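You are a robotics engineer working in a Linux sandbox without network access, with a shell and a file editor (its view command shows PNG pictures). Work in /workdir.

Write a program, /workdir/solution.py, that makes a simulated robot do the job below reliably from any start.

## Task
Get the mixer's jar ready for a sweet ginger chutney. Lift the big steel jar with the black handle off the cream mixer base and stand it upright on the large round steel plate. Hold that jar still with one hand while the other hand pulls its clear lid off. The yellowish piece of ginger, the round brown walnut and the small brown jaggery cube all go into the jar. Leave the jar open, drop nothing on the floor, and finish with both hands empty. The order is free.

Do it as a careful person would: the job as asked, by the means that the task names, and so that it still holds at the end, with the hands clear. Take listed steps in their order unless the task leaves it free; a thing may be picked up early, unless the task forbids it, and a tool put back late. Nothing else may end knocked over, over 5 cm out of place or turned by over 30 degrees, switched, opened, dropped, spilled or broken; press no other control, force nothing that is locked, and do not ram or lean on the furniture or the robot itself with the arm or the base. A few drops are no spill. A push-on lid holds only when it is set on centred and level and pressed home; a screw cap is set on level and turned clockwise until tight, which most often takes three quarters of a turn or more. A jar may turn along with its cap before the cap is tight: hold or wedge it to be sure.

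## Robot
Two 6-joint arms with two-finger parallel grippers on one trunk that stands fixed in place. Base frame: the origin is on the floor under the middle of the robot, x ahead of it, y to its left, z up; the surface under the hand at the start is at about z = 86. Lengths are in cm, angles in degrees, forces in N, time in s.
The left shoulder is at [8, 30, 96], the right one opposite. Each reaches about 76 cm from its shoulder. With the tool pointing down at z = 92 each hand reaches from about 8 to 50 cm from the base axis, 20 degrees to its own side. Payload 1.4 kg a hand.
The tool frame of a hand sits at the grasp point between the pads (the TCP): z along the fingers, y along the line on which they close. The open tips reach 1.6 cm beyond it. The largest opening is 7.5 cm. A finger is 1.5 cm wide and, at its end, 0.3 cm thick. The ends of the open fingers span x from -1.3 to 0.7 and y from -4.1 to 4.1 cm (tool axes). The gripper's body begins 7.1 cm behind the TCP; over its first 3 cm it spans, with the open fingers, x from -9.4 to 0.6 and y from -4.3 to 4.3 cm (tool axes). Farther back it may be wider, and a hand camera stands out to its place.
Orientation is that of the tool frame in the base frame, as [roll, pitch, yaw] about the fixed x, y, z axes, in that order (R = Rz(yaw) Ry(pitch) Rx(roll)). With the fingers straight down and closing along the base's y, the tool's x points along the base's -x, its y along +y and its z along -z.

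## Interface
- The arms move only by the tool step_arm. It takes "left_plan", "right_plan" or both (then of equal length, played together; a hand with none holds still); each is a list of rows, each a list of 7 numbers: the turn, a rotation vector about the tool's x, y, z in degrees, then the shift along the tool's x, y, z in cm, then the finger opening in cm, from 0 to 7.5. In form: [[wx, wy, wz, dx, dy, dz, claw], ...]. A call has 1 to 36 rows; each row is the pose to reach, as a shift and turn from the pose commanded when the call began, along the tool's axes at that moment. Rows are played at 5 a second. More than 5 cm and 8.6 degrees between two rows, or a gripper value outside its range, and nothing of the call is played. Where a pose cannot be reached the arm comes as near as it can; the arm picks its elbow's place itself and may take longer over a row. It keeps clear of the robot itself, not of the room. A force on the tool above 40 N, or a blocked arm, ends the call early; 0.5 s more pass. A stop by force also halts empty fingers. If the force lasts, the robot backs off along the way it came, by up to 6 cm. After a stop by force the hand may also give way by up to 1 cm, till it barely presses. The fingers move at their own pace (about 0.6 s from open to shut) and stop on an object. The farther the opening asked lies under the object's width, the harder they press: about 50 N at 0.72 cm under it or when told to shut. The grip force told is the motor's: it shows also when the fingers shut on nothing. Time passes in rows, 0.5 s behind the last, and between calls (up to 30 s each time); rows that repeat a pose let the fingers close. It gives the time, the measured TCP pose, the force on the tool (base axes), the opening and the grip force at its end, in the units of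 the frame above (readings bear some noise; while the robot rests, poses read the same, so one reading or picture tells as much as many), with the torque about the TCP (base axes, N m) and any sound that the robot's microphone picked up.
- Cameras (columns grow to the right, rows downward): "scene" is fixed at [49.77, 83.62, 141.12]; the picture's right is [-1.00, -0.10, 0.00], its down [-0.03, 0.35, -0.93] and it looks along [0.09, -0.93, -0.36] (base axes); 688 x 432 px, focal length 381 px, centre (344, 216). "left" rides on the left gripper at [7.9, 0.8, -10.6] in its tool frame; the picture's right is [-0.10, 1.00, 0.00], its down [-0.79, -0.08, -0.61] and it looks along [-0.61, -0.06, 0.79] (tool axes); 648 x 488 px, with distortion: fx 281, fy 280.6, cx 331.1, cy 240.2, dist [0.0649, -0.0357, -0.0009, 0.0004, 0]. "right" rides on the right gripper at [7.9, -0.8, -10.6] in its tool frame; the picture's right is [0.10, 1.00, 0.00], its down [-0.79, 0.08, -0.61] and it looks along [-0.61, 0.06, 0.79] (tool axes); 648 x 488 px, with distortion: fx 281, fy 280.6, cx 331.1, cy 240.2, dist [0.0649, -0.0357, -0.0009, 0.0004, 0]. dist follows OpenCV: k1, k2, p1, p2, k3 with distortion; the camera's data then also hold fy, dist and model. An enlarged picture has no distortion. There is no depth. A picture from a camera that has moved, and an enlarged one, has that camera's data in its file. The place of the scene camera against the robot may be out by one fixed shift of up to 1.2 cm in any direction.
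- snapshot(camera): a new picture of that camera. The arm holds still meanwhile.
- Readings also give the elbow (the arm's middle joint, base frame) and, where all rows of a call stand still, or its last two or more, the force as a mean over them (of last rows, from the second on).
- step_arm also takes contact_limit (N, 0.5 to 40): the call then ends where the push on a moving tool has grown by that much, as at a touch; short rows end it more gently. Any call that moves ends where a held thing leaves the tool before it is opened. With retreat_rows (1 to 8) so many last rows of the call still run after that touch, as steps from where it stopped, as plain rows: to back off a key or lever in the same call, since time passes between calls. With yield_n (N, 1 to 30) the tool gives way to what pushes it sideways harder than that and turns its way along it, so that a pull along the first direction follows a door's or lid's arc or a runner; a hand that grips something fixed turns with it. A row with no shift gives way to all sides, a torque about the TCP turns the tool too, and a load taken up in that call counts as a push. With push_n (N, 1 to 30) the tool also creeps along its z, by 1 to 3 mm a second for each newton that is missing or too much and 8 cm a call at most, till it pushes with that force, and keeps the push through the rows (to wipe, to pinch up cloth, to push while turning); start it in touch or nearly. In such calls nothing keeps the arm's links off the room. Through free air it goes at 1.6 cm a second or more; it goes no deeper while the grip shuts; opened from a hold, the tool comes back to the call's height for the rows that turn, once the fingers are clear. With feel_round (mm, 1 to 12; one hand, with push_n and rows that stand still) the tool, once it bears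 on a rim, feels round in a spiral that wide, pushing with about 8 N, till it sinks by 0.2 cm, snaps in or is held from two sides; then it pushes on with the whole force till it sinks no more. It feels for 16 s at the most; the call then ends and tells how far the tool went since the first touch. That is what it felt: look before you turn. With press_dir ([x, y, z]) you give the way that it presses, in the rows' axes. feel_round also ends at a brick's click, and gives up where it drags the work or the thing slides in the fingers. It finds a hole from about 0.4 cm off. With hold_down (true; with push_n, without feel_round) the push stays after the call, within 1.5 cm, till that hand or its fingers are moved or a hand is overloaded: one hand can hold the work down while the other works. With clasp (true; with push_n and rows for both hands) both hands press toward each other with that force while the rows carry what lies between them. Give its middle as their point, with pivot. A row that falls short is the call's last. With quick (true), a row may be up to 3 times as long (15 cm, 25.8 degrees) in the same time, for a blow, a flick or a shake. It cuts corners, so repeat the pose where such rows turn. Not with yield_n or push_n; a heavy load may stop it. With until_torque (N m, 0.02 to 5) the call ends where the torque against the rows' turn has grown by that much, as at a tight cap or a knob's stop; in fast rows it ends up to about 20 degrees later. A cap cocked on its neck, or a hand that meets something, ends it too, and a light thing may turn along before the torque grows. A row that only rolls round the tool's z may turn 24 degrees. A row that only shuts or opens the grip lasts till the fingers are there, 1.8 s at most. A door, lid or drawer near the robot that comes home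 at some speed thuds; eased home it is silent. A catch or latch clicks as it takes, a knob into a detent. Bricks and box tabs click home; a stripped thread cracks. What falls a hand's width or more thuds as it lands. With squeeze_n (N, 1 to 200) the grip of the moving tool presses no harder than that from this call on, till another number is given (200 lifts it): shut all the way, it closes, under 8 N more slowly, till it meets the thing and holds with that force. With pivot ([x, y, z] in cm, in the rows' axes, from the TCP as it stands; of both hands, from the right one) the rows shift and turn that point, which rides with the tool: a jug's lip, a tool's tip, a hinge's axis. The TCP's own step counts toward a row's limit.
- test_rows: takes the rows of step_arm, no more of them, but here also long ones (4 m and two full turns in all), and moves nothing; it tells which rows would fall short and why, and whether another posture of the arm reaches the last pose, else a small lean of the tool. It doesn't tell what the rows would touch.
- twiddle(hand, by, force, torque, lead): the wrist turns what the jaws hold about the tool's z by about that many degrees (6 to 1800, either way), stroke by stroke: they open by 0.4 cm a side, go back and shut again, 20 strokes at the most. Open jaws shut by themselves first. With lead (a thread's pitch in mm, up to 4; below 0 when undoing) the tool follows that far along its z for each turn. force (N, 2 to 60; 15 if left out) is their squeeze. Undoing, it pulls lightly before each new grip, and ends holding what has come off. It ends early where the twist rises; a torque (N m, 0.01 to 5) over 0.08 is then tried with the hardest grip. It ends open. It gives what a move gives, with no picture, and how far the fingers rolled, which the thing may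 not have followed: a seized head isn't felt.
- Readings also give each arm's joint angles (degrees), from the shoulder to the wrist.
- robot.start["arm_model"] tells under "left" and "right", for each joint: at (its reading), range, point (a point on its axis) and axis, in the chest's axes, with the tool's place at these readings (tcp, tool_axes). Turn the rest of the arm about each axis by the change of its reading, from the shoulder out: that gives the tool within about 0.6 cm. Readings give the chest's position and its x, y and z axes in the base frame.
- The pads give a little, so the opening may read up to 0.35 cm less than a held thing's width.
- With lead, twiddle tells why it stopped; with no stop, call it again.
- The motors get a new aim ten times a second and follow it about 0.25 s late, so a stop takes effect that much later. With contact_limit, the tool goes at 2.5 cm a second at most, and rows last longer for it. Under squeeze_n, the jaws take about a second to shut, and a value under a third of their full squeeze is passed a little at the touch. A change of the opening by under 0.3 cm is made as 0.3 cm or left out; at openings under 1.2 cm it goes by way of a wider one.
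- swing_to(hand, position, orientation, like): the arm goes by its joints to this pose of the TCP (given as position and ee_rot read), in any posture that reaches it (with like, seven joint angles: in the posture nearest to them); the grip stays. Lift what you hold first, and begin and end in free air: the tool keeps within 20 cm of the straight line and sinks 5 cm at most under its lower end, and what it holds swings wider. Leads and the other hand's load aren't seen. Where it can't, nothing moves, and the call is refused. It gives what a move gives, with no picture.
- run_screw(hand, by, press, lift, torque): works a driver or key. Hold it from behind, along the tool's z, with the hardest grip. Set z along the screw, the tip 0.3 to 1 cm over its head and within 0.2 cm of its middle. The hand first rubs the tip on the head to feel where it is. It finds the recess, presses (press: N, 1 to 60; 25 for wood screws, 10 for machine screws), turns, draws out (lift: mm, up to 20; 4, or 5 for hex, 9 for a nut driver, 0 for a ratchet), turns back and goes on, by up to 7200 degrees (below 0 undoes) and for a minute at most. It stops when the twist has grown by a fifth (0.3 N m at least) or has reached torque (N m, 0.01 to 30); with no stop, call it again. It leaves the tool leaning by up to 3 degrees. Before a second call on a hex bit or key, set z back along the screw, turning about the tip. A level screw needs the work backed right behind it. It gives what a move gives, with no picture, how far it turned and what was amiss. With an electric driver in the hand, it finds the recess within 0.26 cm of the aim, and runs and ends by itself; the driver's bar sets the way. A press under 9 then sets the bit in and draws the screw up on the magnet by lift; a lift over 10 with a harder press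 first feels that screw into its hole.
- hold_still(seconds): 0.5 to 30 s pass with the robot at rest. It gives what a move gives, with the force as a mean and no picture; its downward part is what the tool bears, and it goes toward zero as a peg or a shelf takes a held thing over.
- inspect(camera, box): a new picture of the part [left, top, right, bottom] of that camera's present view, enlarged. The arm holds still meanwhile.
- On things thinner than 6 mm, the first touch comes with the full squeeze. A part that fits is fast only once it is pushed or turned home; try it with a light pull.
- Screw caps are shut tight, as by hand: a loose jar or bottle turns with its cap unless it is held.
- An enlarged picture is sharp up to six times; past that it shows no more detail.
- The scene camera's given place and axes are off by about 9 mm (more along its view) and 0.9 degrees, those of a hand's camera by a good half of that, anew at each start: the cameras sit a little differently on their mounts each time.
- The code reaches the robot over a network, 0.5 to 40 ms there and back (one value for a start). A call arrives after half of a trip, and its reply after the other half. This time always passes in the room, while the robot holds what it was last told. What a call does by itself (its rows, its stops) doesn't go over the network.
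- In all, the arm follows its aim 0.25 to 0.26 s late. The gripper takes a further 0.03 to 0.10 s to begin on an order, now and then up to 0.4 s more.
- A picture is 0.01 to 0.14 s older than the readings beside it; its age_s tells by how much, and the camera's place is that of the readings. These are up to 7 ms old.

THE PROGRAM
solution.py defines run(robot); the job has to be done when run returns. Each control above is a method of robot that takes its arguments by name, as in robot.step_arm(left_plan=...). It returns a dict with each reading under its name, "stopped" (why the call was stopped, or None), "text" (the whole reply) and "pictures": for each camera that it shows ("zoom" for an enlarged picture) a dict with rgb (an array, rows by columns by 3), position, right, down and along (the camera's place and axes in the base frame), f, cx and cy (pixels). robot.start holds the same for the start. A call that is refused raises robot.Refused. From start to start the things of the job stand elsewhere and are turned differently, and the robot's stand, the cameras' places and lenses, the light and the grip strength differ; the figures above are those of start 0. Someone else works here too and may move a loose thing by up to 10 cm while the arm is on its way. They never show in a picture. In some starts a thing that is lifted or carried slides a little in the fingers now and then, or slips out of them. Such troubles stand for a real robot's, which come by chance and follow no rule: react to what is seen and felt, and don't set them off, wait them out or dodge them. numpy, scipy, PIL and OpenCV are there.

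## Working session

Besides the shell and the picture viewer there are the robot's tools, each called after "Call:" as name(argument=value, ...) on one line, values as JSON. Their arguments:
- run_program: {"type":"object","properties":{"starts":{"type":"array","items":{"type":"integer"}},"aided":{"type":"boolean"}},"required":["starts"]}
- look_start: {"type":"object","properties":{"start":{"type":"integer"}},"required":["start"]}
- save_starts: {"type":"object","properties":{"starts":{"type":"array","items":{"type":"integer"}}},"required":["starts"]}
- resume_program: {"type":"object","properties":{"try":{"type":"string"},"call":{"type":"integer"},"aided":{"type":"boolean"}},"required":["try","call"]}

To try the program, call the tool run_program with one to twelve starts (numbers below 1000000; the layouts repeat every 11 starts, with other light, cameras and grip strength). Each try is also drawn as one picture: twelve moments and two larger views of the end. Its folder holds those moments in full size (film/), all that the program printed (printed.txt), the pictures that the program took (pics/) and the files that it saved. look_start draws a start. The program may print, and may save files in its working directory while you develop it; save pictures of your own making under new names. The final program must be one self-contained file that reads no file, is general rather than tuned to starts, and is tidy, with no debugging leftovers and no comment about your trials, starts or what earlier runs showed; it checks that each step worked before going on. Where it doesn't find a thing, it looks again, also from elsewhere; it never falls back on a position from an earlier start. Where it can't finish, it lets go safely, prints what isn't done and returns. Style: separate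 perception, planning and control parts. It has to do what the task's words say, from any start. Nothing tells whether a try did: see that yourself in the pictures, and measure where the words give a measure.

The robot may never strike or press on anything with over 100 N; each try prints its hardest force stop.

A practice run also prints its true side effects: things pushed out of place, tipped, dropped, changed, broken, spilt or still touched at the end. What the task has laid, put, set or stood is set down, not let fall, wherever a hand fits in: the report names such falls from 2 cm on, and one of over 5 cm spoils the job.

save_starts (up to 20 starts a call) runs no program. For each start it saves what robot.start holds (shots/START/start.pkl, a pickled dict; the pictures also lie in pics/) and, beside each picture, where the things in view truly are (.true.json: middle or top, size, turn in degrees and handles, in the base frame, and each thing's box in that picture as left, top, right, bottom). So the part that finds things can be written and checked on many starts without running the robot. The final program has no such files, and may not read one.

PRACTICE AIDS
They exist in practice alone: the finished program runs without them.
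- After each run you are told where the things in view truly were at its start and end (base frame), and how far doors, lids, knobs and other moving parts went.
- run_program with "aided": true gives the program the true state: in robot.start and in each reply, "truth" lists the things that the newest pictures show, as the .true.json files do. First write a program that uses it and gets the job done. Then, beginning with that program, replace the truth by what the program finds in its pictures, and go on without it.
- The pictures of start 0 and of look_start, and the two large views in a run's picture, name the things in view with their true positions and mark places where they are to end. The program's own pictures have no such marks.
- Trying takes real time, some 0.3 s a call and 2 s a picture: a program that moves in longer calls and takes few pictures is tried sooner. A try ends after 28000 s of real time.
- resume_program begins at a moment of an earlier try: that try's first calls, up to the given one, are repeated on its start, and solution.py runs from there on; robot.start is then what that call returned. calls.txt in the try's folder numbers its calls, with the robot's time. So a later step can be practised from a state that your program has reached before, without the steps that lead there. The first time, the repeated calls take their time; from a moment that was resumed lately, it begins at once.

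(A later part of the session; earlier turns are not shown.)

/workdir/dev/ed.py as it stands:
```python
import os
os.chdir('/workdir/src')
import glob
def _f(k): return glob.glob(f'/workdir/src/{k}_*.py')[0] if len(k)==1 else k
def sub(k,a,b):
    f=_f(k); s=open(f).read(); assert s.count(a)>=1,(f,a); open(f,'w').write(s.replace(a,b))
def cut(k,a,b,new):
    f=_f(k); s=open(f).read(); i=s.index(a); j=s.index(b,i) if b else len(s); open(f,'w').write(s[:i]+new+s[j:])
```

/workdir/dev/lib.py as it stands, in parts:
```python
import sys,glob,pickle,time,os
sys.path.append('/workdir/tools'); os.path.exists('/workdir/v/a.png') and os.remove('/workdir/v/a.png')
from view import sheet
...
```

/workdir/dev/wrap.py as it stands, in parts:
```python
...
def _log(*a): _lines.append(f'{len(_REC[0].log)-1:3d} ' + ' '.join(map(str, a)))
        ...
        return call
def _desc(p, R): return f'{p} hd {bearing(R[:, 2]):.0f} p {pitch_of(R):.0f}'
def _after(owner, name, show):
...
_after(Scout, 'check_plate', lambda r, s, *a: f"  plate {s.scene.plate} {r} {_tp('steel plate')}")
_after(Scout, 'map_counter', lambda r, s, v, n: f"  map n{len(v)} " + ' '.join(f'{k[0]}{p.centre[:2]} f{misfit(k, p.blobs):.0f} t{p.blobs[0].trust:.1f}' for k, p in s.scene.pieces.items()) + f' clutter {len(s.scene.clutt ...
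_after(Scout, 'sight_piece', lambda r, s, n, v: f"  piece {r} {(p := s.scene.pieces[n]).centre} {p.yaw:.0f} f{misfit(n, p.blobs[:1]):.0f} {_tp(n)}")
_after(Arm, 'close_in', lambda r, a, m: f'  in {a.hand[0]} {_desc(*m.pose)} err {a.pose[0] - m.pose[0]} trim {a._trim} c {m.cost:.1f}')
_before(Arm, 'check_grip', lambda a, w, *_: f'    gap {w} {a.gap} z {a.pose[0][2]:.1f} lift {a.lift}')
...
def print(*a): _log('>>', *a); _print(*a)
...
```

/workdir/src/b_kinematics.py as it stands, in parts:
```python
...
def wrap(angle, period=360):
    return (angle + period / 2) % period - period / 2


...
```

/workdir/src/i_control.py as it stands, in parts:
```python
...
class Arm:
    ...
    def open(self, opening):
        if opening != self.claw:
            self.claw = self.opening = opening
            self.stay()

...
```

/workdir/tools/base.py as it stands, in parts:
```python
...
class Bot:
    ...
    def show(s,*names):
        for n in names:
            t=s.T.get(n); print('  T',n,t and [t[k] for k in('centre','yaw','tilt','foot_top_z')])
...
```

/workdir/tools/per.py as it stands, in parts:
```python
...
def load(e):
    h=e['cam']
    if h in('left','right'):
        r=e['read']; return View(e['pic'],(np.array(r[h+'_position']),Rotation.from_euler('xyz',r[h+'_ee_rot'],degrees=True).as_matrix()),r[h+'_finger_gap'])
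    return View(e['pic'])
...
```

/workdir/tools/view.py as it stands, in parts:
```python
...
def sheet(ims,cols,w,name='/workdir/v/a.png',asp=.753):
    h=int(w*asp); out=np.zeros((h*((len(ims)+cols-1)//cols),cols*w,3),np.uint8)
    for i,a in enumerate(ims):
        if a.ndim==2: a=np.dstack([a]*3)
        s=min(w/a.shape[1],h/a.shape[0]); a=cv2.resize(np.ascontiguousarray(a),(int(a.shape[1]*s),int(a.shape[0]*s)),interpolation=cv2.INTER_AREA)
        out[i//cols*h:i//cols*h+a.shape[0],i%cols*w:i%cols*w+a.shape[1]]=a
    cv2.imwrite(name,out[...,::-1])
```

Call:
run_program(starts=[23,24,26,27,28,29,30,31,32,33], aided=true)

```text
start 23: the program crashed; ended at 200 s after 91 calls; force stops 0; side effects: none; picture: runs/018_start23/film.png
truly, at the start (base frame, cm): big mixer jar middle [66.8, -16.5, 108.5], turned 119.0 degrees; steel plate middle [59.4, 8.4, 86.8], turned 179.0 degrees; ginger middle [56.3, 38.7, 87.1], turned 136.0 degrees; walnut middle [58.2, 30.4, 87.5], turned -26.0 degrees; jaggery cube middle [65.3, 25.1, 87.1], turned -128.0 degrees; mixer grinder middle [68.2, -18.6, 94.2], turned 119.0 degrees; spice top drawer middle [63.5, -32.2, 66.4], slid to 0.0 (shut 0.0, open 40.0); plate top drawer middle [63.4, 23.8, 63.1], slid to 0.0 (shut 0.0, open 40.0); mixer grinder cord middle [76.8, -19.0, 86.9]; steel tumbler middle [79.7, 37.1, 90.3], turned 179.0 degrees; lime middle [76.4, 49.7, 87.8], turned -58.0 degrees; big mixer jar lid middle [68.0, -18.7, 118.0], turned 119.0 degrees; mixer speed knob middle [78.1, -13.1, 91.9], turned to -60.0 degrees (shut -60.0, open 60.0); lime middle [76.0, 55.2, 88.0], turned -46.0 degrees
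truly, at the end (base frame, cm): big mixer jar middle [57.2, 9.6, 93.9], turned 149.0 degrees; steel plate middle [59.4, 8.4, 86.8], turned 179.0 degrees; ginger middle [56.3, 38.7, 87.1], turned 136.0 degrees; walnut middle [58.2, 30.4, 87.5], turned -26.0 degrees; jaggery cube middle [65.3, 25.1, 87.1], turned -128.0 degrees; big mixer jar lid middle [59.3, 8.3, 103.4], turned 149.0 degrees
truly, parts that move: spice top drawer slides from 0 (shut) to 400 (open) mm: 0 at the start, 0 to 0 on the way, 0 at the end; plate top drawer slides from 0 (shut) to 400 (open) mm: 0 at the start, 0 to 0 on the way, 0 at the end; mixer speed knob turns from -60 (shut) to 60 (open) degrees: -60 at the start, -60 to -60 on the way, -60 at the end
Traceback (most recent call last):
  File "solution.py", line 2135, in run
    try: _run(rec)
         ~~~~^^^^^
  File "solution.py", line 2083, in run
    Job(robot).run()
    ~~~~~~~~~~~~~~^^
  File "solution.py", line 2074, in run
    steps[words]()
    ~~~~~~~~~~~~^^
  File "solution.py", line 2113, in g
    _log(show(*a, **k)); return f(*a, **k)
                                ~^^^^^^^^^
  File "solution.py", line 1930, in open_jar
    scout.sweep(self.to_add)
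    ~~~~~~~~~~~^^^^^^^^^^^^^
  File "solution.py", line 1732, in sweep
    self.map_counter(views, names, limit)
    ~~~~~~~~~~~~~~~~^^^^^^^^^^^^^^^^^^^^^
  File "solution.py", line 2108, in g
    r = f(*a, **k); t = show(r, *a, **k); t and _log(t); return r
                        ~~~~^^^^^^^^^^^^
TypeError: <lambda>() takes 4 positional arguments but 5 were given

start 24: the program crashed; ended at 200 s after 89 calls; force stops 0; side effects: none; picture: runs/018_start24/film.png
truly, at the start (base frame, cm): big mixer jar middle [67.2, -10.6, 108.5], turned 125.0 degrees; steel plate middle [57.4, 13.4, 86.8], turned -175.0 degrees; ginger middle [62.5, 50.3, 87.1], turned 170.0 degrees; walnut middle [48.5, 48.3, 87.5], turned -96.0 degrees; jaggery cube middle [47.9, 39.2, 87.1], turned -59.0 degrees; plate top drawer middle [59.9, 29.2, 63.1], slid to 0.0 (shut 0.0, open 40.0); spice top drawer middle [65.5, -26.5, 66.4], slid to 0.0 (shut 0.0, open 40.0); mixer grinder middle [68.8, -12.6, 94.2], turned 125.0 degrees; steel tumbler middle [74.8, 44.0, 90.3], turned -175.0 degrees; lime middle [70.3, 56.2, 87.8], turned -52.0 degrees; mixer grinder cord middle [77.4, -12.1, 86.9]; lime middle [69.3, 61.6, 88.0], turned -40.0 degrees; big mixer jar lid middle [68.7, -12.7, 118.0], turned 125.0 degrees
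truly, at the end (base frame, cm): big mixer jar middle [54.9, 14.9, 93.9], turned 154.0 degrees; steel plate middle [57.4, 13.4, 86.8], turned -175.0 degrees; ginger middle [62.5, 50.3, 87.1], turned 170.0 degrees; walnut middle [48.5, 48.3, 87.5], turned -96.0 degrees; jaggery cube middle [47.9, 39.2, 87.1], turned -59.0 degrees; big mixer jar lid middle [57.2, 13.8, 103.4], turned 154.0 degrees
truly, parts that move: plate top drawer slides from 0 (shut) to 400 (open) mm: 0 at the start, 0 to 0 on the way, 0 at the end; spice top drawer slides from 0 (shut) to 400 (open) mm: 0 at the start, 0 to 0 on the way, 0 at the end; mixer speed knob turns from -60 (shut) to 60 (open) degrees: -60 at the start, -60 to -60 on the way, -60 at the end; cutlery top drawer slides from 0 (shut) to 400 (open) mm: 0 at the start, 0 to 0 on the way, 0 at the end
Traceback (most recent call last):
  File "solution.py", line 2135, in run
    try: _run(rec)
         ~~~~^^^^^
  File "solution.py", line 2083, in run
    Job(robot).run()
    ~~~~~~~~~~~~~~^^
  File "solution.py", line 2074, in run
    steps[words]()
    ~~~~~~~~~~~~^^
  File "solution.py", line 2113, in g
    _log(show(*a, **k)); return f(*a, **k)
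                                ~^^^^^^^^^
  File "solution.py", line 1930, in open_jar
    scout.sweep(self.to_add)
    ~~~~~~~~~~~^^^^^^^^^^^^^
  File "solution.py", line 1732, in sweep
    self.map_counter(views, names, limit)
    ~~~~~~~~~~~~~~~~^^^^^^^^^^^^^^^^^^^^^
  File "solution.py", line 2108, in g
    r = f(*a, **k); t = show(r, *a, **k); t and _log(t); return r
                        ~~~~^^^^^^^^^^^^
TypeError: <lambda>() takes 4 positional arguments but 5 were given

start 26: the program crashed; ended at 208 s after 89 calls; force stops 0; side effects: none; picture: runs/018_start26/film.png
truly, at the start (base frame, cm): big mixer jar middle [67.4, -30.6, 108.5], turned 113.0 degrees; steel plate middle [75.2, -5.1, 86.8], turned 79.0 degrees; ginger middle [76.1, 17.8, 87.1], turned 85.0 degrees; walnut middle [59.0, 3.2, 87.5], turned 92.0 degrees; jaggery cube middle [66.3, 23.1, 87.1], turned -154.0 degrees; mixer grinder middle [68.6, -32.9, 94.2], turned 113.0 degrees; spice top drawer middle [62.4, -45.8, 66.4], slid to 0.0 (shut 0.0, open 40.0); mixer grinder cord middle [77.1, -34.2, 86.9]; mixer speed knob middle [79.1, -28.4, 91.9], turned to -60.0 degrees (shut -60.0, open 60.0); big mixer jar lid middle [68.4, -33.0, 118.0], turned 113.0 degrees; plate top drawer middle [68.4, 9.8, 63.1], slid to 0.0 (shut 0.0, open 40.0); lime middle [84.1, 34.1, 87.8], turned -64.0 degrees
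truly, at the end (base frame, cm): big mixer jar middle [69.4, -3.3, 93.9], turned 158.0 degrees; steel plate middle [75.2, -5.1, 86.8], turned 79.0 degrees; ginger middle [76.1, 17.8, 87.1], turned 85.0 degrees; walnut middle [59.0, 3.2, 87.5], turned 92.0 degrees; jaggery cube middle [66.3, 23.1, 87.1], turned -154.0 degrees; mixer grinder middle [68.6, -32.9, 94.2], turned 113.0 degrees
truly, parts that move: spice top drawer slides from 0 (shut) to 400 (open) mm: 0 at the start, 0 to 0 on the way, 0 at the end; mixer speed knob turns from -60 (shut) to 60 (open) degrees: -60 at the start, -60 to -60 on the way, -60 at the end; plate top drawer slides from 0 (shut) to 400 (open) mm: 0 at the start, 0 to 0 on the way, 0 at the end; puri press lid turns from 0 (shut) to 105 (open) degrees: 105 at the start, 105 to 105 on the way, 105 at the end
Traceback (most recent call last):
  File "solution.py", line 2135, in run
    try: _run(rec)
         ~~~~^^^^^
  File "solution.py", line 2083, in run
    Job(robot).run()
    ~~~~~~~~~~~~~~^^
  File "solution.py", line 2074, in run
    steps[words]()
    ~~~~~~~~~~~~^^
  File "solution.py", line 2113, in g
    _log(show(*a, **k)); return f(*a, **k)
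                                ~^^^^^^^^^
  File "solution.py", line 1930, in open_jar
    scout.sweep(self.to_add)
    ~~~~~~~~~~~^^^^^^^^^^^^^
  File "solution.py", line 1732, in sweep
    self.map_counter(views, names, limit)
    ~~~~~~~~~~~~~~~~^^^^^^^^^^^^^^^^^^^^^
  File "solution.py", line 2108, in g
    r = f(*a, **k); t = show(r, *a, **k); t and _log(t); return r
                        ~~~~^^^^^^^^^^^^
TypeError: <lambda>() takes 4 positional arguments but 5 were given

start 27: the program crashed; ended at 204 s after 93 calls; force stops 0; side effects: none; picture: runs/018_start27/film.png
truly, at the start (base frame, cm): big mixer jar middle [72.2, -26.9, 108.5], turned 124.0 degrees; steel plate middle [62.6, -2.7, 86.8], turned -176.0 degrees; ginger middle [72.7, 16.8, 87.1], turned -17.0 degrees; walnut middle [66.8, 26.2, 87.5], turned -106.0 degrees; jaggery cube middle [59.0, 14.8, 87.1], turned -49.0 degrees; mixer grinder middle [73.8, -28.8, 94.2], turned 124.0 degrees; spice top drawer middle [70.2, -42.7, 66.4], slid to 0.0 (shut 0.0, open 40.0); steel tumbler middle [80.4, 27.7, 90.3], turned -176.0 degrees; plate top drawer middle [65.3, 13.1, 63.1], slid to 0.0 (shut 0.0, open 40.0); mixer grinder cord middle [82.3, -28.5, 86.9]; mixer speed knob middle [83.2, -22.4, 91.9], turned to -60.0 degrees (shut -60.0, open 60.0); big mixer jar lid middle [73.6, -28.9, 118.0], turned 124.0 degrees
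truly, at the end (base frame, cm): big mixer jar middle [60.9, -0.5, 93.9], turned 140.0 degrees; steel plate middle [62.6, -2.7, 86.8], turned -176.0 degrees; ginger middle [72.7, 16.8, 87.1], turned -17.0 degrees; walnut middle [66.8, 26.2, 87.5], turned -106.0 degrees; jaggery cube middle [59.0, 14.8, 87.1], turned -49.0 degrees; big mixer jar lid middle [62.8, -2.1, 103.4], turned 140.0 degrees
truly, parts that move: spice top drawer slides from 0 (shut) to 400 (open) mm: 0 at the start, 0 to 0 on the way, 0 at the end; plate top drawer slides from 0 (shut) to 400 (open) mm: 0 at the start, 0 to 0 on the way, 0 at the end; mixer speed knob turns from -60 (shut) to 60 (open) degrees: -60 at the start, -60 to -60 on the way, -60 at the end; puri press lid turns from 0 (shut) to 105 (open) degrees: 105 at the start, 105 to 105 on the way, 105 at the end; cutlery top drawer slides from 0 (shut) to 400 (open) mm: 0 at the start, 0 to 0 on the way, 0 at the end
Traceback (most recent call last):
  File "solution.py", line 2135, in run
    try: _run(rec)
         ~~~~^^^^^
  File "solution.py", line 2083, in run
    Job(robot).run()
    ~~~~~~~~~~~~~~^^
  File "solution.py", line 2074, in run
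    steps[words]()
    ~~~~~~~~~~~~^^
  File "solution.py", line 2113, in g
    _log(show(*a, **k)); return f(*a, **k)
                                ~^^^^^^^^^
  File "solution.py", line 1930, in open_jar
    scout.sweep(self.to_add)
    ~~~~~~~~~~~^^^^^^^^^^^^^
  File "solution.py", line 1732, in sweep
    self.map_counter(views, names, limit)
    ~~~~~~~~~~~~~~~~^^^^^^^^^^^^^^^^^^^^^
  File "solution.py", line 2108, in g
    r = f(*a, **k); t = show(r, *a, **k); t and _log(t); return r
                        ~~~~^^^^^^^^^^^^
TypeError: <lambda>() takes 4 positional arguments but 5 were given

start 28: the program crashed; ended at 205 s after 83 calls; force stops 0; side effects: none; picture: runs/018_start28/film.png
truly, at the start (base frame, cm): big mixer jar middle [56.2, 40.5, 108.5], turned 171.0 degrees; steel plate middle [32.1, 50.3, 86.8], turned -129.0 degrees; ginger middle [9.3, 78.4, 87.1], turned 172.0 degrees; walnut middle [14.2, 53.0, 87.5], turned 172.0 degrees; jaggery cube middle [23.7, 65.2, 87.1], turned 114.0 degrees; mixer grinder middle [58.8, 40.3, 94.2], turned 171.0 degrees; mixer grinder cord middle [64.4, 46.8, 86.9]; mixer speed knob middle [60.6, 51.5, 91.9], turned to -60.0 degrees (shut -60.0, open 60.0); spice top drawer middle [66.4, 28.2, 66.4], slid to 0.0 (shut 0.0, open 40.0); big mixer jar lid middle [58.7, 40.1, 118.0], turned 171.0 degrees; mixer grinder plug middle [69.7, 63.4, 88.1], turned -126.0 degrees; plate top drawer middle [22.6, 63.0, 63.1], slid to 0.0 (shut 0.0, open 40.0)
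truly, at the end (base frame, cm): big mixer jar middle [29.9, 49.5, 93.9], turned 139.0 degrees; steel plate middle [32.1, 50.3, 86.8], turned -129.0 degrees; ginger middle [9.3, 78.4, 87.1], turned 172.0 degrees; walnut middle [14.2, 53.0, 87.5], turned 172.0 degrees; jaggery cube middle [23.7, 65.2, 87.1], turned 114.0 degrees; big mixer jar lid middle [31.8, 47.8, 103.4], turned 139.0 degrees; mixer grinder middle [58.8, 40.3, 94.2], turned 171.0 degrees; mixer speed knob middle [60.6, 51.5, 91.9], turned to -60.0 degrees (shut -60.0, open 60.0)
truly, parts that move: mixer speed knob turns from -60 (shut) to 60 (open) degrees: -60 at the start, -60 to -60 on the way, -60 at the end; spice top drawer slides from 0 (shut) to 400 (open) mm: 0 at the start, 0 to 0 on the way, 0 at the end; plate top drawer slides from 0 (shut) to 400 (open) mm: 0 at the start, 0 to 0 on the way, 0 at the end; puri press lid turns from 0 (shut) to 105 (open) degrees: 105 at the start, 105 to 105 on the way, 105 at the end
Traceback (most recent call last):
  File "solution.py", line 2135, in run
    try: _run(rec)
         ~~~~^^^^^
  File "solution.py", line 2083, in run
    Job(robot).run()
    ~~~~~~~~~~~~~~^^
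  File "solution.py", line 2074, in run
    steps[words]()
    ~~~~~~~~~~~~^^
  File "solution.py", line 2113, in g
    _log(show(*a, **k)); return f(*a, **k)
                                ~^^^^^^^^^
  File "solution.py", line 1930, in open_jar
    scout.sweep(self.to_add)
    ~~~~~~~~~~~^^^^^^^^^^^^^
  File "solution.py", line 1732, in sweep
    self.map_counter(views, names, limit)
    ~~~~~~~~~~~~~~~~^^^^^^^^^^^^^^^^^^^^^
  File "solution.py", line 2108, in g
    r = f(*a, **k); t = show(r, *a, **k); t and _log(t); return r
                        ~~~~^^^^^^^^^^^^
TypeError: <lambda>() takes 4 positional arguments but 5 were given

start 29: the program crashed; ended at 198 s after 90 calls; force stops 0; side effects: none; picture: runs/018_start29/film.png
truly, at the start (base frame, cm): big mixer jar middle [67.7, -20.9, 108.5], turned 122.0 degrees; steel plate middle [59.3, 3.6, 86.8], turned -178.0 degrees; ginger middle [62.8, 36.6, 87.1], turned 121.0 degrees; walnut middle [55.4, 25.0, 87.5], turned -11.0 degrees; jaggery cube middle [62.4, 29.6, 87.1], turned 147.0 degrees; mixer grinder middle [69.2, -23.0, 94.2], turned 122.0 degrees; spice top drawer middle [65.0, -36.7, 66.4], slid to 0.0 (shut 0.0, open 40.0); plate top drawer middle [62.7, 19.2, 63.1], slid to 0.0 (shut 0.0, open 40.0); lime middle [74.6, 45.6, 87.8], turned -55.0 degrees; mixer grinder cord middle [77.8, -23.0, 86.9]; steel tumbler middle [78.5, 33.2, 90.3], turned -178.0 degrees; lime middle [74.0, 51.1, 88.0], turned -43.0 degrees; big mixer jar lid middle [69.0, -23.1, 118.0], turned 122.0 degrees
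truly, at the end (base frame, cm): big mixer jar middle [56.6, 4.1, 93.9], turned 166.0 degrees; steel plate middle [59.3, 3.6, 86.8], turned -178.0 degrees; ginger middle [62.8, 36.6, 87.1], turned 121.0 degrees; walnut middle [55.4, 25.0, 87.5], turned -11.0 degrees; jaggery cube middle [62.4, 29.6, 87.1], turned 147.0 degrees; big mixer jar lid middle [59.0, 3.6, 103.4], turned 166.0 degrees
truly, parts that move: spice top drawer slides from 0 (shut) to 400 (open) mm: 0 at the start, 0 to 0 on the way, 0 at the end; plate top drawer slides from 0 (shut) to 400 (open) mm: 0 at the start, 0 to 0 on the way, 0 at the end; mixer speed knob turns from -60 (shut) to 60 (open) degrees: -60 at the start, -60 to -60 on the way, -60 at the end
Traceback (most recent call last):
  File "solution.py", line 2135, in run
    try: _run(rec)
         ~~~~^^^^^
  File "solution.py", line 2083, in run
    Job(robot).run()
    ~~~~~~~~~~~~~~^^
  File "solution.py", line 2074, in run
    steps[words]()
    ~~~~~~~~~~~~^^
  File "solution.py", line 2113, in g
    _log(show(*a, **k)); return f(*a, **k)
                                ~^^^^^^^^^
  File "solution.py", line 1930, in open_jar
    scout.sweep(self.to_add)
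    ~~~~~~~~~~~^^^^^^^^^^^^^
  File "solution.py", line 1732, in sweep
    self.map_counter(views, names, limit)
    ~~~~~~~~~~~~~~~~^^^^^^^^^^^^^^^^^^^^^
  File "solution.py", line 2108, in g
    r = f(*a, **k); t = show(r, *a, **k); t and _log(t); return r
                        ~~~~^^^^^^^^^^^^
TypeError: <lambda>() takes 4 positional arguments but 5 were given

start 30: the program crashed; ended at 202 s after 89 calls; force stops 0; side effects: none; picture: runs/018_start30/film.png
truly, at the start (base frame, cm): big mixer jar middle [66.2, -30.1, 108.5], turned 113.0 degrees; steel plate middle [67.3, -3.5, 86.8], turned -97.0 degrees; ginger middle [64.4, 18.3, 87.1], turned -21.0 degrees; walnut middle [60.1, 28.8, 87.5], turned -75.0 degrees; jaggery cube middle [54.5, 14.7, 87.1], turned 130.0 degrees; mixer grinder middle [67.4, -32.3, 94.2], turned 113.0 degrees; spice top drawer middle [61.3, -45.3, 66.4], slid to 0.0 (shut 0.0, open 40.0); mixer grinder cord middle [75.9, -33.6, 86.9]; mixer speed knob middle [77.9, -27.8, 91.9], turned to -60.0 degrees (shut -60.0, open 60.0); big mixer jar lid middle [67.2, -32.4, 118.0], turned 113.0 degrees; plate top drawer middle [67.2, 10.4, 63.1], slid to 0.0 (shut 0.0, open 40.0)
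truly, at the end (base frame, cm): big mixer jar middle [64.9, -1.9, 93.9], turned 143.0 degrees; steel plate middle [67.3, -3.5, 86.8], turned -97.0 degrees; ginger middle [64.4, 18.3, 87.1], turned -21.0 degrees; walnut middle [60.1, 28.8, 87.5], turned -75.0 degrees; jaggery cube middle [54.5, 14.7, 87.1], turned 130.0 degrees; mixer grinder middle [67.4, -32.3, 94.2], turned 113.0 degrees
truly, parts that move: spice top drawer slides from 0 (shut) to 400 (open) mm: 0 at the start, 0 to 0 on the way, 0 at the end; mixer speed knob turns from -60 (shut) to 60 (open) degrees: -60 at the start, -60 to -60 on the way, -60 at the end; plate top drawer slides from 0 (shut) to 400 (open) mm: 0 at the start, 0 to 0 on the way, 0 at the end; puri press lid turns from 0 (shut) to 105 (open) degrees: 105 at the start, 105 to 105 on the way, 105 at the end
Traceback (most recent call last):
  File "solution.py", line 2135, in run
    try: _run(rec)
         ~~~~^^^^^
  File "solution.py", line 2083, in run
    Job(robot).run()
    ~~~~~~~~~~~~~~^^
  File "solution.py", line 2074, in run
    steps[words]()
    ~~~~~~~~~~~~^^
  File "solution.py", line 2113, in g
    _log(show(*a, **k)); return f(*a, **k)
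                                ~^^^^^^^^^
  File "solution.py", line 1930, in open_jar
    scout.sweep(self.to_add)
    ~~~~~~~~~~~^^^^^^^^^^^^^
  File "solution.py", line 1732, in sweep
    self.map_counter(views, names, limit)
    ~~~~~~~~~~~~~~~~^^^^^^^^^^^^^^^^^^^^^
  File "solution.py", line 2108, in g
    r = f(*a, **k); t = show(r, *a, **k); t and _log(t); return r
                        ~~~~^^^^^^^^^^^^
TypeError: <lambda>() takes 4 positional arguments but 5 were given

start 31: the program crashed; ended at 207 s after 92 calls; force stops 0; side effects: none; picture: runs/018_start31/film.png
truly, at the start (base frame, cm): big mixer jar middle [66.6, -18.4, 108.5], turned 119.0 degrees; steel plate middle [59.5, 7.5, 86.8], turned 2.0 degrees; ginger middle [70.3, 35.3, 87.1], turned -151.0 degrees; walnut middle [56.4, 26.0, 87.5], turned -87.0 degrees; jaggery cube middle [63.2, 34.1, 87.1], turned 62.0 degrees; mixer grinder middle [68.0, -20.5, 94.2], turned 119.0 degrees; spice top drawer middle [63.1, -34.0, 66.4], slid to 0.0 (shut 0.0, open 40.0); plate top drawer middle [63.6, 22.0, 63.1], slid to 0.0 (shut 0.0, open 40.0); mixer grinder cord middle [76.5, -20.9, 86.9]; steel tumbler middle [80.0, 35.2, 90.3], turned 179.0 degrees; mixer speed knob middle [78.0, -15.0, 91.9], turned to -60.0 degrees (shut -60.0, open 60.0); lime middle [76.8, 47.7, 87.8], turned -58.0 degrees; big mixer jar lid middle [67.8, -20.6, 118.0], turned 119.0 degrees; lime middle [76.4, 53.3, 88.0], turned -46.0 degrees
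truly, at the end (base frame, cm): big mixer jar middle [57.8, 10.2, 93.9], turned 108.0 degrees; steel plate middle [59.5, 7.5, 86.8], turned 2.0 degrees; ginger middle [70.3, 35.3, 87.1], turned -151.0 degrees; walnut middle [56.4, 26.0, 87.5], turned -87.0 degrees; jaggery cube middle [63.2, 34.1, 87.1], turned 62.0 degrees; big mixer jar lid middle [58.6, 7.8, 103.4], turned 108.0 degrees
truly, parts that move: spice top drawer slides from 0 (shut) to 400 (open) mm: 0 at the start, 0 to 0 on the way, 0 at the end; plate top drawer slides from 0 (shut) to 400 (open) mm: 0 at the start, 0 to 0 on the way, 0 at the end; mixer speed knob turns from -60 (shut) to 60 (open) degrees: -60 at the start, -60 to -60 on the way, -60 at the end; puri press lid turns from 0 (shut) to 105 (open) degrees: 105 at the start, 105 to 105 on the way, 105 at the end
Traceback (most recent call last):
  File "solution.py", line 2135, in run
    try: _run(rec)
         ~~~~^^^^^
  File "solution.py", line 2083, in run
    Job(robot).run()
    ~~~~~~~~~~~~~~^^
  File "solution.py", line 2074, in run
    steps[words]()
    ~~~~~~~~~~~~^^
  File "solution.py", line 2113, in g
    _log(show(*a, **k)); return f(*a, **k)
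                                ~^^^^^^^^^
  File "solution.py", line 1930, in open_jar
    scout.sweep(self.to_add)
    ~~~~~~~~~~~^^^^^^^^^^^^^
  File "solution.py", line 1732, in sweep
    self.map_counter(views, names, limit)
    ~~~~~~~~~~~~~~~~^^^^^^^^^^^^^^^^^^^^^
  File "solution.py", line 2108, in g
    r = f(*a, **k); t = show(r, *a, **k); t and _log(t); return r
                        ~~~~^^^^^^^^^^^^
TypeError: <lambda>() takes 4 positional arguments but 5 were given

start 32: the program ran to its end; ended at 445 s after 185 calls; force stops 0; side effects: none; picture: runs/018_start32/film.png
truly, at the start (base frame, cm): big mixer jar middle [75.0, -18.0, 108.5], turned -9.0 degrees; steel plate middle [62.6, 9.3, 86.8], turned -179.0 degrees; ginger middle [60.9, 30.5, 87.1], turned -8.0 degrees; walnut middle [57.7, 37.2, 87.5], turned -62.0 degrees; jaggery cube middle [68.1, 28.4, 87.1], turned -86.0 degrees; mixer grinder middle [72.4, -17.3, 94.2], turned 121.0 degrees; spice top drawer middle [68.2, -31.0, 66.4], slid to 0.0 (shut 0.0, open 40.0); plate top drawer middle [66.1, 24.9, 63.1], slid to 0.0 (shut 0.0, open 40.0); mixer grinder cord middle [81.0, -17.4, 86.9]; steel tumbler middle [81.9, 38.8, 90.3], turned -179.0 degrees; lime middle [78.1, 51.2, 87.8], turned -56.0 degrees
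truly, at the end (base frame, cm): big mixer jar middle [72.3, -19.8, 108.5], turned -86.0 degrees; steel plate middle [62.6, 9.3, 86.8], turned -179.0 degrees; ginger middle [60.9, 30.5, 87.1], turned -8.0 degrees; walnut middle [57.7, 37.2, 87.5], turned -62.0 degrees; jaggery cube middle [68.1, 28.4, 87.1], turned -86.0 degrees; big mixer jar lid middle [72.2, -17.3, 118.0], turned -86.0 degrees
truly, parts that move: spice top drawer slides from 0 (shut) to 400 (open) mm: 0 at the start, 0 to 0 on the way, 0 at the end; plate top drawer slides from 0 (shut) to 400 (open) mm: 0 at the start, 0 to 0 on the way, 0 at the end; mixer speed knob turns from -60 (shut) to 60 (open) degrees: -60 at the start, -60 to -60 on the way, -60 at the end
Setback in trying to stand the jar on the plate: the jar isn't where it was.
Setback in trying to stand the jar on the plate: found no way to carry the jar.
Not done: stand the jar on the plate; pull the lid off; put the walnut into the jar; put the ginger into the jar; put the jaggery cube into the jar.

start 33: the program crashed; ended at 208 s after 91 calls; force stops 0; side effects: none; picture: runs/018_start33/film.png
truly, at the start (base frame, cm): big mixer jar middle [63.9, -25.5, 108.5], turned 116.0 degrees; steel plate middle [57.9, -0.2, 86.8], turned 176.0 degrees; ginger middle [77.3, 14.8, 87.1], turned -114.0 degrees; walnut middle [54.1, 31.6, 87.5], turned 63.0 degrees; jaggery cube middle [67.8, 14.4, 87.1], turned -87.0 degrees; mixer grinder middle [65.2, -27.7, 94.2], turned 116.0 degrees; spice top drawer middle [59.7, -40.9, 66.4], slid to 0.0 (shut 0.0, open 40.0); mixer grinder cord middle [73.7, -28.5, 86.9]; mixer speed knob middle [75.4, -22.7, 91.9], turned to -60.0 degrees (shut -60.0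, open 60.0); plate top drawer middle [62.8, 15.0, 63.1], slid to 0.0 (shut 0.0, open 40.0); big mixer jar lid middle [65.0, -27.8, 118.0], turned 116.0 degrees; lime middle [77.3, 40.1, 87.8], turned -61.0 degrees; steel tumbler middle [79.9, 27.3, 90.3], turned 176.0 degrees; lime middle [77.2, 45.6, 88.0], turned -49.0 degrees; spice third drawer middle [59.7, -40.9, 49.8], slid to 0.0 (shut 0.0, open 40.0)
truly, at the end (base frame, cm): big mixer jar middle [55.9, 1.9, 93.9], turned 131.0 degrees; steel plate middle [57.9, -0.2, 86.8], turned 176.0 degrees; ginger middle [77.3, 14.8, 87.1], turned -114.0 degrees; walnut middle [54.1, 31.6, 87.5], turned 63.0 degrees; jaggery cube middle [67.8, 14.4, 87.1], turned -87.0 degrees; big mixer jar lid middle [57.5, 0.0, 103.4], turned 131.0 degrees; mixer grinder middle [65.2, -27.7, 94.2], turned 116.0 degrees
truly, parts that move: spice top drawer slides from 0 (shut) to 400 (open) mm: 0 at the start, 0 to 0 on the way, 0 at the end; mixer speed knob turns from -60 (shut) to 60 (open) degrees: -60 at the start, -60 to -60 on the way, -60 at the end; plate top drawer slides from 0 (shut) to 400 (open) mm: 0 at the start, 0 to 0 on the way, 0 at the end; spice third drawer slides from 0 (shut) to 400 (open) mm: 0 at the start, 0 to 0 on the way, 0 at the end; puri press lid turns from 0 (shut) to 105 (open) degrees: 105 at the start, 105 to 105 on the way, 105 at the end
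Traceback (most recent call last):
  File "solution.py", line 2135, in run
    try: _run(rec)
         ~~~~^^^^^
  File "solution.py", line 2083, in run
    Job(robot).run()
    ~~~~~~~~~~~~~~^^
  File "solution.py", line 2074, in run
    steps[words]()
    ~~~~~~~~~~~~^^
  File "solution.py", line 2113, in g
    _log(show(*a, **k)); return f(*a, **k)
                                ~^^^^^^^^^
  File "solution.py", line 1930, in open_jar
    scout.sweep(self.to_add)
    ~~~~~~~~~~~^^^^^^^^^^^^^
  File "solution.py", line 1732, in sweep
    self.map_counter(views, names, limit)
    ~~~~~~~~~~~~~~~~^^^^^^^^^^^^^^^^^^^^^
  File "solution.py", line 2108, in g
    r = f(*a, **k); t = show(r, *a, **k); t and _log(t); return r
                        ~~~~^^^^^^^^^^^^
TypeError: <lambda>() takes 4 positional arguments but 5 were given
```

```bash
cd /workdir/dev && python - <<'E'
from ed import *
sub('../dev/wrap.py','def _desc','''def _safe(show, *a, **k):
    try: return show(*a, **k)
    except Exception as e: return f'LOGERR {e!r}'
def _desc''')
sub('../dev/wrap.py','t = show(r, *a, **k)','t = _safe(show, r, *a, **k)')
sub('../dev/wrap.py','_log(show(*a, **k))','_log(_safe(show, *a, **k))')
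sub('../dev/wrap.py','lambda r, s, v, n:','lambda r, s, v, *n:')
sub('../dev/wrap.py','trim {a._trim} ','trim {abs(a._trim).max():.1f} ')
E
cd ..; cat runs/018_start32/trace.txt; cat runs/018_start31/trace.txt
```

```text
 34     loc lidded n16 [ 73.3 -19.3 100.9] m 0.49
 34     loc plate n16 [63.6  7.7 86.1] m 0.57
 34     loc lidded n16 [ 73.2 -19.3 100.9] m 0.55
 34     loc plate n16 [63.5  7.9 86.1] m 0.62
 34   map n16 g[62.5 29.2] f7 t0.2 w[59.7 35.9] f1 t0.1 j[69.9 26.6] f3 t0.1 clutter 1270 330
 34 MOVE_JAR [] cpu 32
 43     loc lidded n4 [ 73.2 -20.  100.9] m 0.50
 43   jar [ 73.3 -20.  101. ] -8 lid 1 true [ 72.5 -17.6 101. ] -9.0 tilt 0
 43 TWIST_JAR [np.float64(-105.0)] cpu 35
 47     loc lidded n1 [ 73.2 -20.1 100.7] m 0.46
 49   in r [ 73.3 -20.  119. ] hd 17 p 5 err [-0.1  0.   0.3] trim [0. 0. 0. 0. 0. 0.] c 2.5
 51     gap knob 3.38 z 119.2 lift -0.6
 52   let_go r [ 73.3 -19.5 119.2] err [0.1 0.4 0.2]
 66     loc lidded n4 [ 73.1 -19.8 100.5] m 0.40
 66   jar [ 73.1 -19.6 101. ] -35 lid 1 true [ 72.3 -17.3 101. ] -26.0 tilt 0
 66 TWIST_JAR [np.float64(-75.0)] cpu 40
 70     loc lidded n1 [ 74.4 -20.6 101.2] m 0.35
 75     loc lidded n2 [ 74.1 -20.3 101.1] m 0.39
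 75 >> Setback in trying to stand the jar on the plate: the jar isn't where it was.
 75 CLEAR_HANDS [] cpu 43
 75   let_go l [ 30.2  30.1 116.3] err [-0.1  0.1  0.1]
 76   let_go r [ 66.8 -21.1 122.6] err [-0.5  0.3  0.5]
 77 MOVE_JAR [] cpu 43
 86     loc lidded n4 [ 72.9 -19.2 100.4] m 0.35
 86   jar [ 72.5 -19.  101. ] -26 lid 1 true [ 72.3 -17.3 101. ] -26.0 tilt 0
 86 TWIST_JAR [np.float64(-75.0)] cpu 47
 90     loc lidded n1 [ 73.1 -19.3 100.1] m 0.44
 92   in r [ 72.5 -19.  119. ] hd 22 p 5 err [-0.3  0.1  1.7] trim [0. 0. 0. 0. 0. 0.] c 0.4
 94     gap knob 3.35 z 120.9 lift -0.6
 95   let_go r [ 72.3 -19.3 120.9] err [-0.2 -0.4  1.9]
109     loc lidded n4 [ 72.9 -18.6 101.3] m 0.34
109   jar [ 73.1 -18.2 101. ] -60 lid 1 true [ 72.1 -17.  101. ] -55.0 tilt 0
109 TWIST_JAR [np.float64(-45.0)] cpu 52
113     loc lidded n1 [ 73.4 -18.6  99.8] m 0.46
116   in r [ 73.1 -18.2 119. ] hd 17 p 5 err [-0.2  0.1  1.4] trim [ 0.   0.2  0.  -0.1  0.2  0. ] c 2.6
118     gap knob 3.23 z 120.7 lift -0.6
119   let_go r [ 73.2 -18.7 120.6] err [ 0.1 -0.4  1.6]
133     loc lidded n4 [ 73.4 -18.  101. ] m 0.30
133   jar [ 72.6 -17.7 101. ] -69 lid 1 true [ 72.1 -17.1 101. ] -71.0 tilt 0
133 TWIST_JAR [np.float64(-30.0)] cpu 57
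137     loc lidded n1 [ 74.  -18.  100.8] m 0.33
142     loc lidded n2 [ 72.8 -17.4 100.9] m 0.33
147   in r [ 72.6 -17.7 119. ] hd 18 p 5 err [-0.3 -0.   1.3] trim [ 0.  -0.4 -0.1  0.   0.   0. ] c 0.4
149     gap knob 3.32 z 120.5 lift -0.6
150   let_go r [ 72.4 -17.8 120.5] err [-0.3 -0.1  1.5]
165     loc lidded n4 [ 72.7 -17.2 101.1] m 0.32
165   jar [ 72.3 -17.  101. ] -86 lid 1 true [ 72.1 -17.3 101. ] -86.0 tilt 0
171     loc plate n2 [63.1 11.  85.9] m 0.31
181     loc plate n4 [62.6 11.4 85.9] m 0.35
181   plate [62.7 11.4 86. ] False true [62.6, 9.3, 86.8] -179.0
181 >> Setback in trying to stand the jar on the plate: found no way to carry the jar.
181 CLEAR_HANDS [] cpu 78
181   let_go l [ 30.   30.  116.2] err [-0.2  0.   0. ]
182   let_go r [ 30.3 -30.  116.4] err [ 0.1 -0.   0.2]
183 CLEAR_HANDS [] cpu 78
183   let_go l [ 30.3  29.9 116.1] err [ 0.1 -0.1 -0.1]
184   let_go r [ 30.2 -29.9 116.2] err [-0.   0.1  0. ]
185 >> Not done: stand the jar on the plate; pull the lid off; put the walnut into the jar; put the ginger into the jar; put the jaggery cube into the jar.
 34     loc lidded n16 [ 68.1 -19.3 101. ] m 0.52
 34     loc plate n16 [58.8  8.4 85.9] m 0.61
 34     loc lidded n16 [ 68.3 -19.1 101. ] m 0.55
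 34     loc plate n16 [58.7  8.6 86. ] m 0.64
 34   map n16 g[68.3 36.4] f4 t0.1 w[54.8 27.1] f2 t0.3 j[61.6 35.3] f1 t0.2 clutter 2942 566
 34 MOVE_JAR [] cpu 32
 44     loc lidded n4 [ 68.  -19.3 101.1] m 0.43
 44   jar [ 68.3 -19.2 101. ] 120 lid 1 true [ 67.8 -20.6 101. ] 119.0 tilt 0
 50     loc plate n2 [59.   8.5 85.9] m 0.58
 50   plate [58.9  8.4 86. ] True true [59.5, 7.5, 86.8] 2.0
 52     loc lidded n1 [ 68.7 -19.7 101.1] m 0.56
 52   jar [ 68.2 -19.6 101. ] 120 lid 1 true [ 67.8 -20.6 101. ] 119.0 tilt 0
 55   in r [ 63.7 -10.3 108.9] hd 10 p 18 err [-0.1 -0.1  0.1] trim [0. 0. 0. 0. 0. 0.] c 1.6
 56     gap handle 1.45 z 109.0 lift 0.0
 59     gap handle 1.5 z 113.9 lift 4.7
 63     loc plate n1 [58.6  8.4 86.3] m 0.44
 63   plate [58.9  8.2 86. ] True true [59.5, 7.5, 86.8] 2.0
 63     gap handle 1.5 z 99.1 lift 4.7
 65   let_go r [51.3 14.6 98.3] err [0.9 0.6 3.9]
 69 OPEN_JAR [] cpu 43
```

```bash
cd /workdir; cat tools/mont.py; ls runs/018_start31/film runs/018_start31/pics | tr '\n' ' '; sed -n 55,70p runs/018_start31/calls.txt | cut -c1-150; grep -h "let_go r\|gap handle" runs/018_start{23,24,26,27,28,29,30,33}/trace.txt | tr -s ' ' | paste -sd' ' | fold -w 220
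```

```text
import sys,glob
from PIL import Image,ImageDraw
d=sys.argv[1]; cols=int(sys.argv[2]); w=int(sys.argv[3]); sel=sys.argv[4:]
fs=sorted(f for f in glob.glob(d+'/pics/*.png') if not f.split('/')[-1].startswith('000'))
if sel:
    if sel[0].isalpha(): fs=[f for f in fs if any(s in f.split('/')[-1] for s in sel)]
    else: fs=[fs[int(i)] for i in sel]
h=int(w*.7); im=Image.new('RGB',(cols*w,h*((len(fs)+cols-1)//cols)))
for i,f in enumerate(fs):
    a=Image.open(f); a.thumbnail((w,h)); ImageDraw.Draw(a).text((2,2),f.split('/')[-1],fill=(255,255,0)); im.paste(a,(i%cols*w,i//cols*h))
im.save('/workdir/v/a.png'); print(len(fs))
runs/018_start31/film: 00_0s.png 01_12s.png 02_25s.png 03_44s.png 04_55s.png 05_95s.png 06_108s.png 07_125s.png 08_140s.png 09_168s.png 10_187s.png 11_207s.png  runs/018_start31/pics: 000_left.json 000_left.png 000_right.json 000_right.png 000_scene.json 000_scene.png 005_left.json 005_left.png 008_left.json 008_left.png 010_left.json 010_left.png 013_left.json 013_left.png 015_left.json 015_left.png 018_left.json 018_left.png 020_left.json 020_left.png 023_left.json 023_left.png 025_right.json 025_right.png 028_right.json 028_right.png 030_right.json 030_right.png 033_right.json 033_right.png 035_right.json 035_right.png 038_right.json 038_right.png 040_right.json 040_right.png 043_right.json 043_right.png 046_left.json 046_left.png 048_left.json 048_left.png 052_right.json 052_right.png 055_right.json 055_right.png 059_left.json 059_left.png 063_right.json 063_right.png 067_right.json 067_right.png 080_left.json 080_left.png 091_left.json 091_left.png 093_left.json 093_left.png 096_left.json 096_left.png 098_left.json 098_left.png 100_left.json 100_left.png 105_right.json 105_right.png 107_right.json 107_right.png 110_right.json 110_right.png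 112_right.json 112_right.png 114_right.json 114_right.png 55 132.3 s step_arm
56 134.2 s step_arm
57 138.3 s step_arm
58 140.4 s step_arm
59 142.0 s step_arm
60 147.5 s step_arm
61 149.7 s step_arm
62 149.7 s snapshot
63 152.2 s step_arm
64 154.0 s step_arm
65 156.3 s step_arm
66 158.2 s step_arm
67 160.2 s step_arm
68 163.1 s step_arm
69 167.7 s step_arm
70 171.3 s step_arm
 56 gap handle 1.44 z 109.0 lift 0.0  58 gap handle 1.44 z 113.6 lift 4.7  62 gap handle 1.44 z 99.3 lift 4.7  64 let_go r [50.9 13.2 94.6] err [ 0.1 -0. 0.2]  54 gap handle 1.41 z 108.9 lift 0.0  56 gap handle 1.41 z 11
3.7 lift 4.7  60 gap handle 1.41 z 99.4 lift 4.7  62 let_go r [48.1 18.8 94.5] err [-0. 0.1 0.2]  56 gap handle 1.38 z 108.9 lift 0.0  58 gap handle 1.38 z 113.7 lift 4.7  62 gap handle 1.35 z 99.6 lift 4.7  64 let_go r 
[61.4 -0.2 94.7] err [-0.1 0.2 0.5]  57 gap handle 1.46 z 109.2 lift 0.0  60 gap handle 1.46 z 114.1 lift 4.7  64 gap handle 1.46 z 99.5 lift 4.7  66 let_go r [56.4 1.2 94.7] err [ 0.2 -0. 0.1]  56 gap handle 1.39 z 108.
9 lift 0.0  58 gap handle 1.37 z 113.5 lift 4.7  62 gap handle 1.34 z 98.8 lift 4.7  55 gap handle 1.48 z 108.9 lift 0.0  57 gap handle 1.48 z 113.6 lift 4.7  61 gap handle 1.48 z 99.3 lift 4.7  63 let_go r [49.1 5.7 94.
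5] err [-0. -0.1 0.1]  56 gap handle 1.4 z 108.8 lift 0.0  58 gap handle 1.4 z 113.4 lift 4.7  62 gap handle 1.4 z 99.2 lift 4.7  64 let_go r [59. 2.5 94.4] err [ 0. -0. 0.2]  56 gap handle 1.51 z 108.8 lift 0.0  58 gap 
handle 1.51 z 113.3 lift 4.7  62 gap handle 1.51 z 99.2 lift 4.7  64 let_go r [50.7 8.3 94.5] err [0.1 0. 0.3]
```

```bash
cd /workdir/dev; cat > show.py <<'E'
import sys,glob,cv2
sys.path.append('/workdir/tools'); from view import sheet
# usage: show.py cols w run:pattern ...
ims=[]
for a in sys.argv[3:]:
    run,pats=a.split(':')
    for p in pats.split(','):
        for f in sorted(glob.glob(f'/workdir/runs/{run}/'+(f'film/{p[1:]}*.png' if p[0]=='f' else f'pics/{p}*.png'))):
            im=cv2.imread(f)[...,::-1]; im=np.ascontiguousarray(im if p[0]=='f' or 'scene' in f else im[::-1,::-1]); cv2.putText(im,run[4:]+' '+f.split('/')[-1],(5,20),0,.7,(255,255,0),2); ims.append(im)
sheet(ims,int(sys.argv[1]),int(sys.argv[2]))
E
python show.py 3 420 018_start31:067,080,f08,f09 018_start23:07,f08; cat ../runs/018_start28/trace.txt | tail -22; python - <<'E'
import pickle
L=pickle.load(open('/workdir/runs/018_start31/rec.pkl','rb'))
for i in range(55,68): r=L[i][2]; print(i,L[i][0],r.get('right_position'),r.get('right_ee_rot'),r.get('right_ft_force'),r.get('right_moment'),r.get('right_finger_gap'),r.get('right_grasp_force'))
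E
```

```text
 34     loc lidded n16 [ 59.1  39.8 100.8] m 0.40
 34     loc plate n16 [32.3 50.8 85.9] m 0.52
 34     loc lidded n16 [ 58.7  39.9 100.9] m 0.44
 34     loc plate n16 [31.9 50.5 86.1] m 0.56
 34   map n16 j[23.7 66.2] f2 t0.3 clutter 4513 2427
 34 MOVE_JAR [] cpu 30
 44     loc lidded n4 [ 58.1  40.2 101.1] m 0.46
 44   jar [ 58.2  40.3 101. ] 171 lid 1 true [ 58.7  40.1 101. ] 171.0 tilt 0
 50     loc plate n2 [31.5 50.8 86.3] m 0.58
 50   plate [31.5 50.7 86. ] True true [32.1, 50.3, 86.8] -129.0
 52     loc lidded n1 [ 58.4  40.2 101. ] m 0.58
 52   jar [ 58.2  40.2 101. ] 170 lid 1 true [ 58.7  40.1 101. ] 171.0 tilt 0
 55   in l [ 48.2  42.6 108.9] hd 60 p 18 err [-0.1  0.   0. ] trim [0. 0. 0. 0. 0. 0.] c 1.6
 56     gap handle 1.39 z 108.9 lift 0.0
 58     gap handle 1.37 z 113.5 lift 4.7
 62     loc plate n1 [31.2 50.3 86.6] m 0.56
 62   plate [31.4 50.7 86. ] True true [32.1, 50.3, 86.8] -129.0
 62     gap handle 1.34 z 98.8 lift 4.7
 63   let_go l [24.  54.9 95.4] err [0.3 0.3 1.1]
 67 OPEN_JAR [] cpu 42
55 step_arm [63.75, -11.07, 108.73] [-176.3, 73.2, -165.5] [-1.6, -0.5, -0.4] [0.05, -0.01, -0.07] 5.0 0.0
56 step_arm [63.78, -11.29, 108.73] [-174.3, 73.1, -163.6] [-5.8, -1.0, 0.1] [-0.08, -0.15, -0.17] 1.45 58.0
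57 step_arm [63.93, -11.37, 109.07] [-172.3, 73.7, -161.8] [-1.5, 0.0, -3.1] [0.37, 0.15, -0.03] 1.45 58.2
58 step_arm [63.92, -11.54, 114.91] [-170.0, 75.5, -160.1] [-8.5, -4.1, -8.8] [0.36, -0.01, -0.01] 1.5 58.5
59 step_arm [63.83, -11.28, 114.02] [-173.2, 74.4, -162.3] [2.5, 1.5, 0.5] [0.23, 0.24, 0.05] 1.5 57.4
60 step_arm [50.75, 13.83, 99.35] [-173.3, 74.2, -131.8] [0.8, 0.2, -2.3] [0.22, 0.34, -0.01] 1.5 58.6
61 step_arm [50.74, 13.83, 99.36] [-173.3, 74.2, -131.8] [-0.4, 0.1, -1.9] [0.25, 0.33, -0.03] 1.5 57.7
62 snapshot None None None None None None
63 step_arm [50.74, 13.83, 99.36] [-173.3, 74.2, -131.8] [1.1, -0.1, -1.9] [0.23, 0.31, 0.0] 1.5 58.3
64 step_arm [50.95, 13.62, 99.3] [-173.3, 74.3, -132.1] [-3.7, -2.1, -3.2] [0.2, 0.33, 0.1] 1.5 57.7
65 step_arm [51.89, 14.04, 98.58] [-164.5, 80.2, -124.1] [-1.4, -0.7, 0.9] [0.02, 0.2, -0.07] 1.5 58.5
66 step_arm [51.76, 14.07, 98.32] [-165.7, 80.0, -125.0] [-1.8, 0.4, 4.2] [-0.03, -0.29, -0.14] 1.5 58.0
67 step_arm [51.43, 13.73, 96.42] [-169.4, 77.0, -128.7] [-0.6, -1.3, -1.8] [0.01, -0.02, -0.13] 5.0 0.1Traceback (most recent call last):
  File "/workdir/dev/show.py", line 9, in <module>
    im=cv2.imread(f)[...,::-1]; im=np.ascontiguousarray(im if p[0]=='f' or 'scene' in f else im[::-1,::-1]); cv2.putText(im,run[4:]+' '+f.split('/')[-1],(5,20),0,.7,(255,255,0),2); ims.append(im)
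                                   ^^
NameError: name 'np' is not defined. Did you mean: 'p'?
```

View /workdir/v/a.png

```text
The path /workdir/v/a.png does not exist. Please provide a valid path.
```

```bash
cd /workdir/dev; sed -i 's/^import sys,glob,cv2/import sys,glob,cv2,numpy as np/' show.py; python show.py 3 420 018_start31:067,080,f08,f09 018_start23:07,f08
```

```text
(no output)
```

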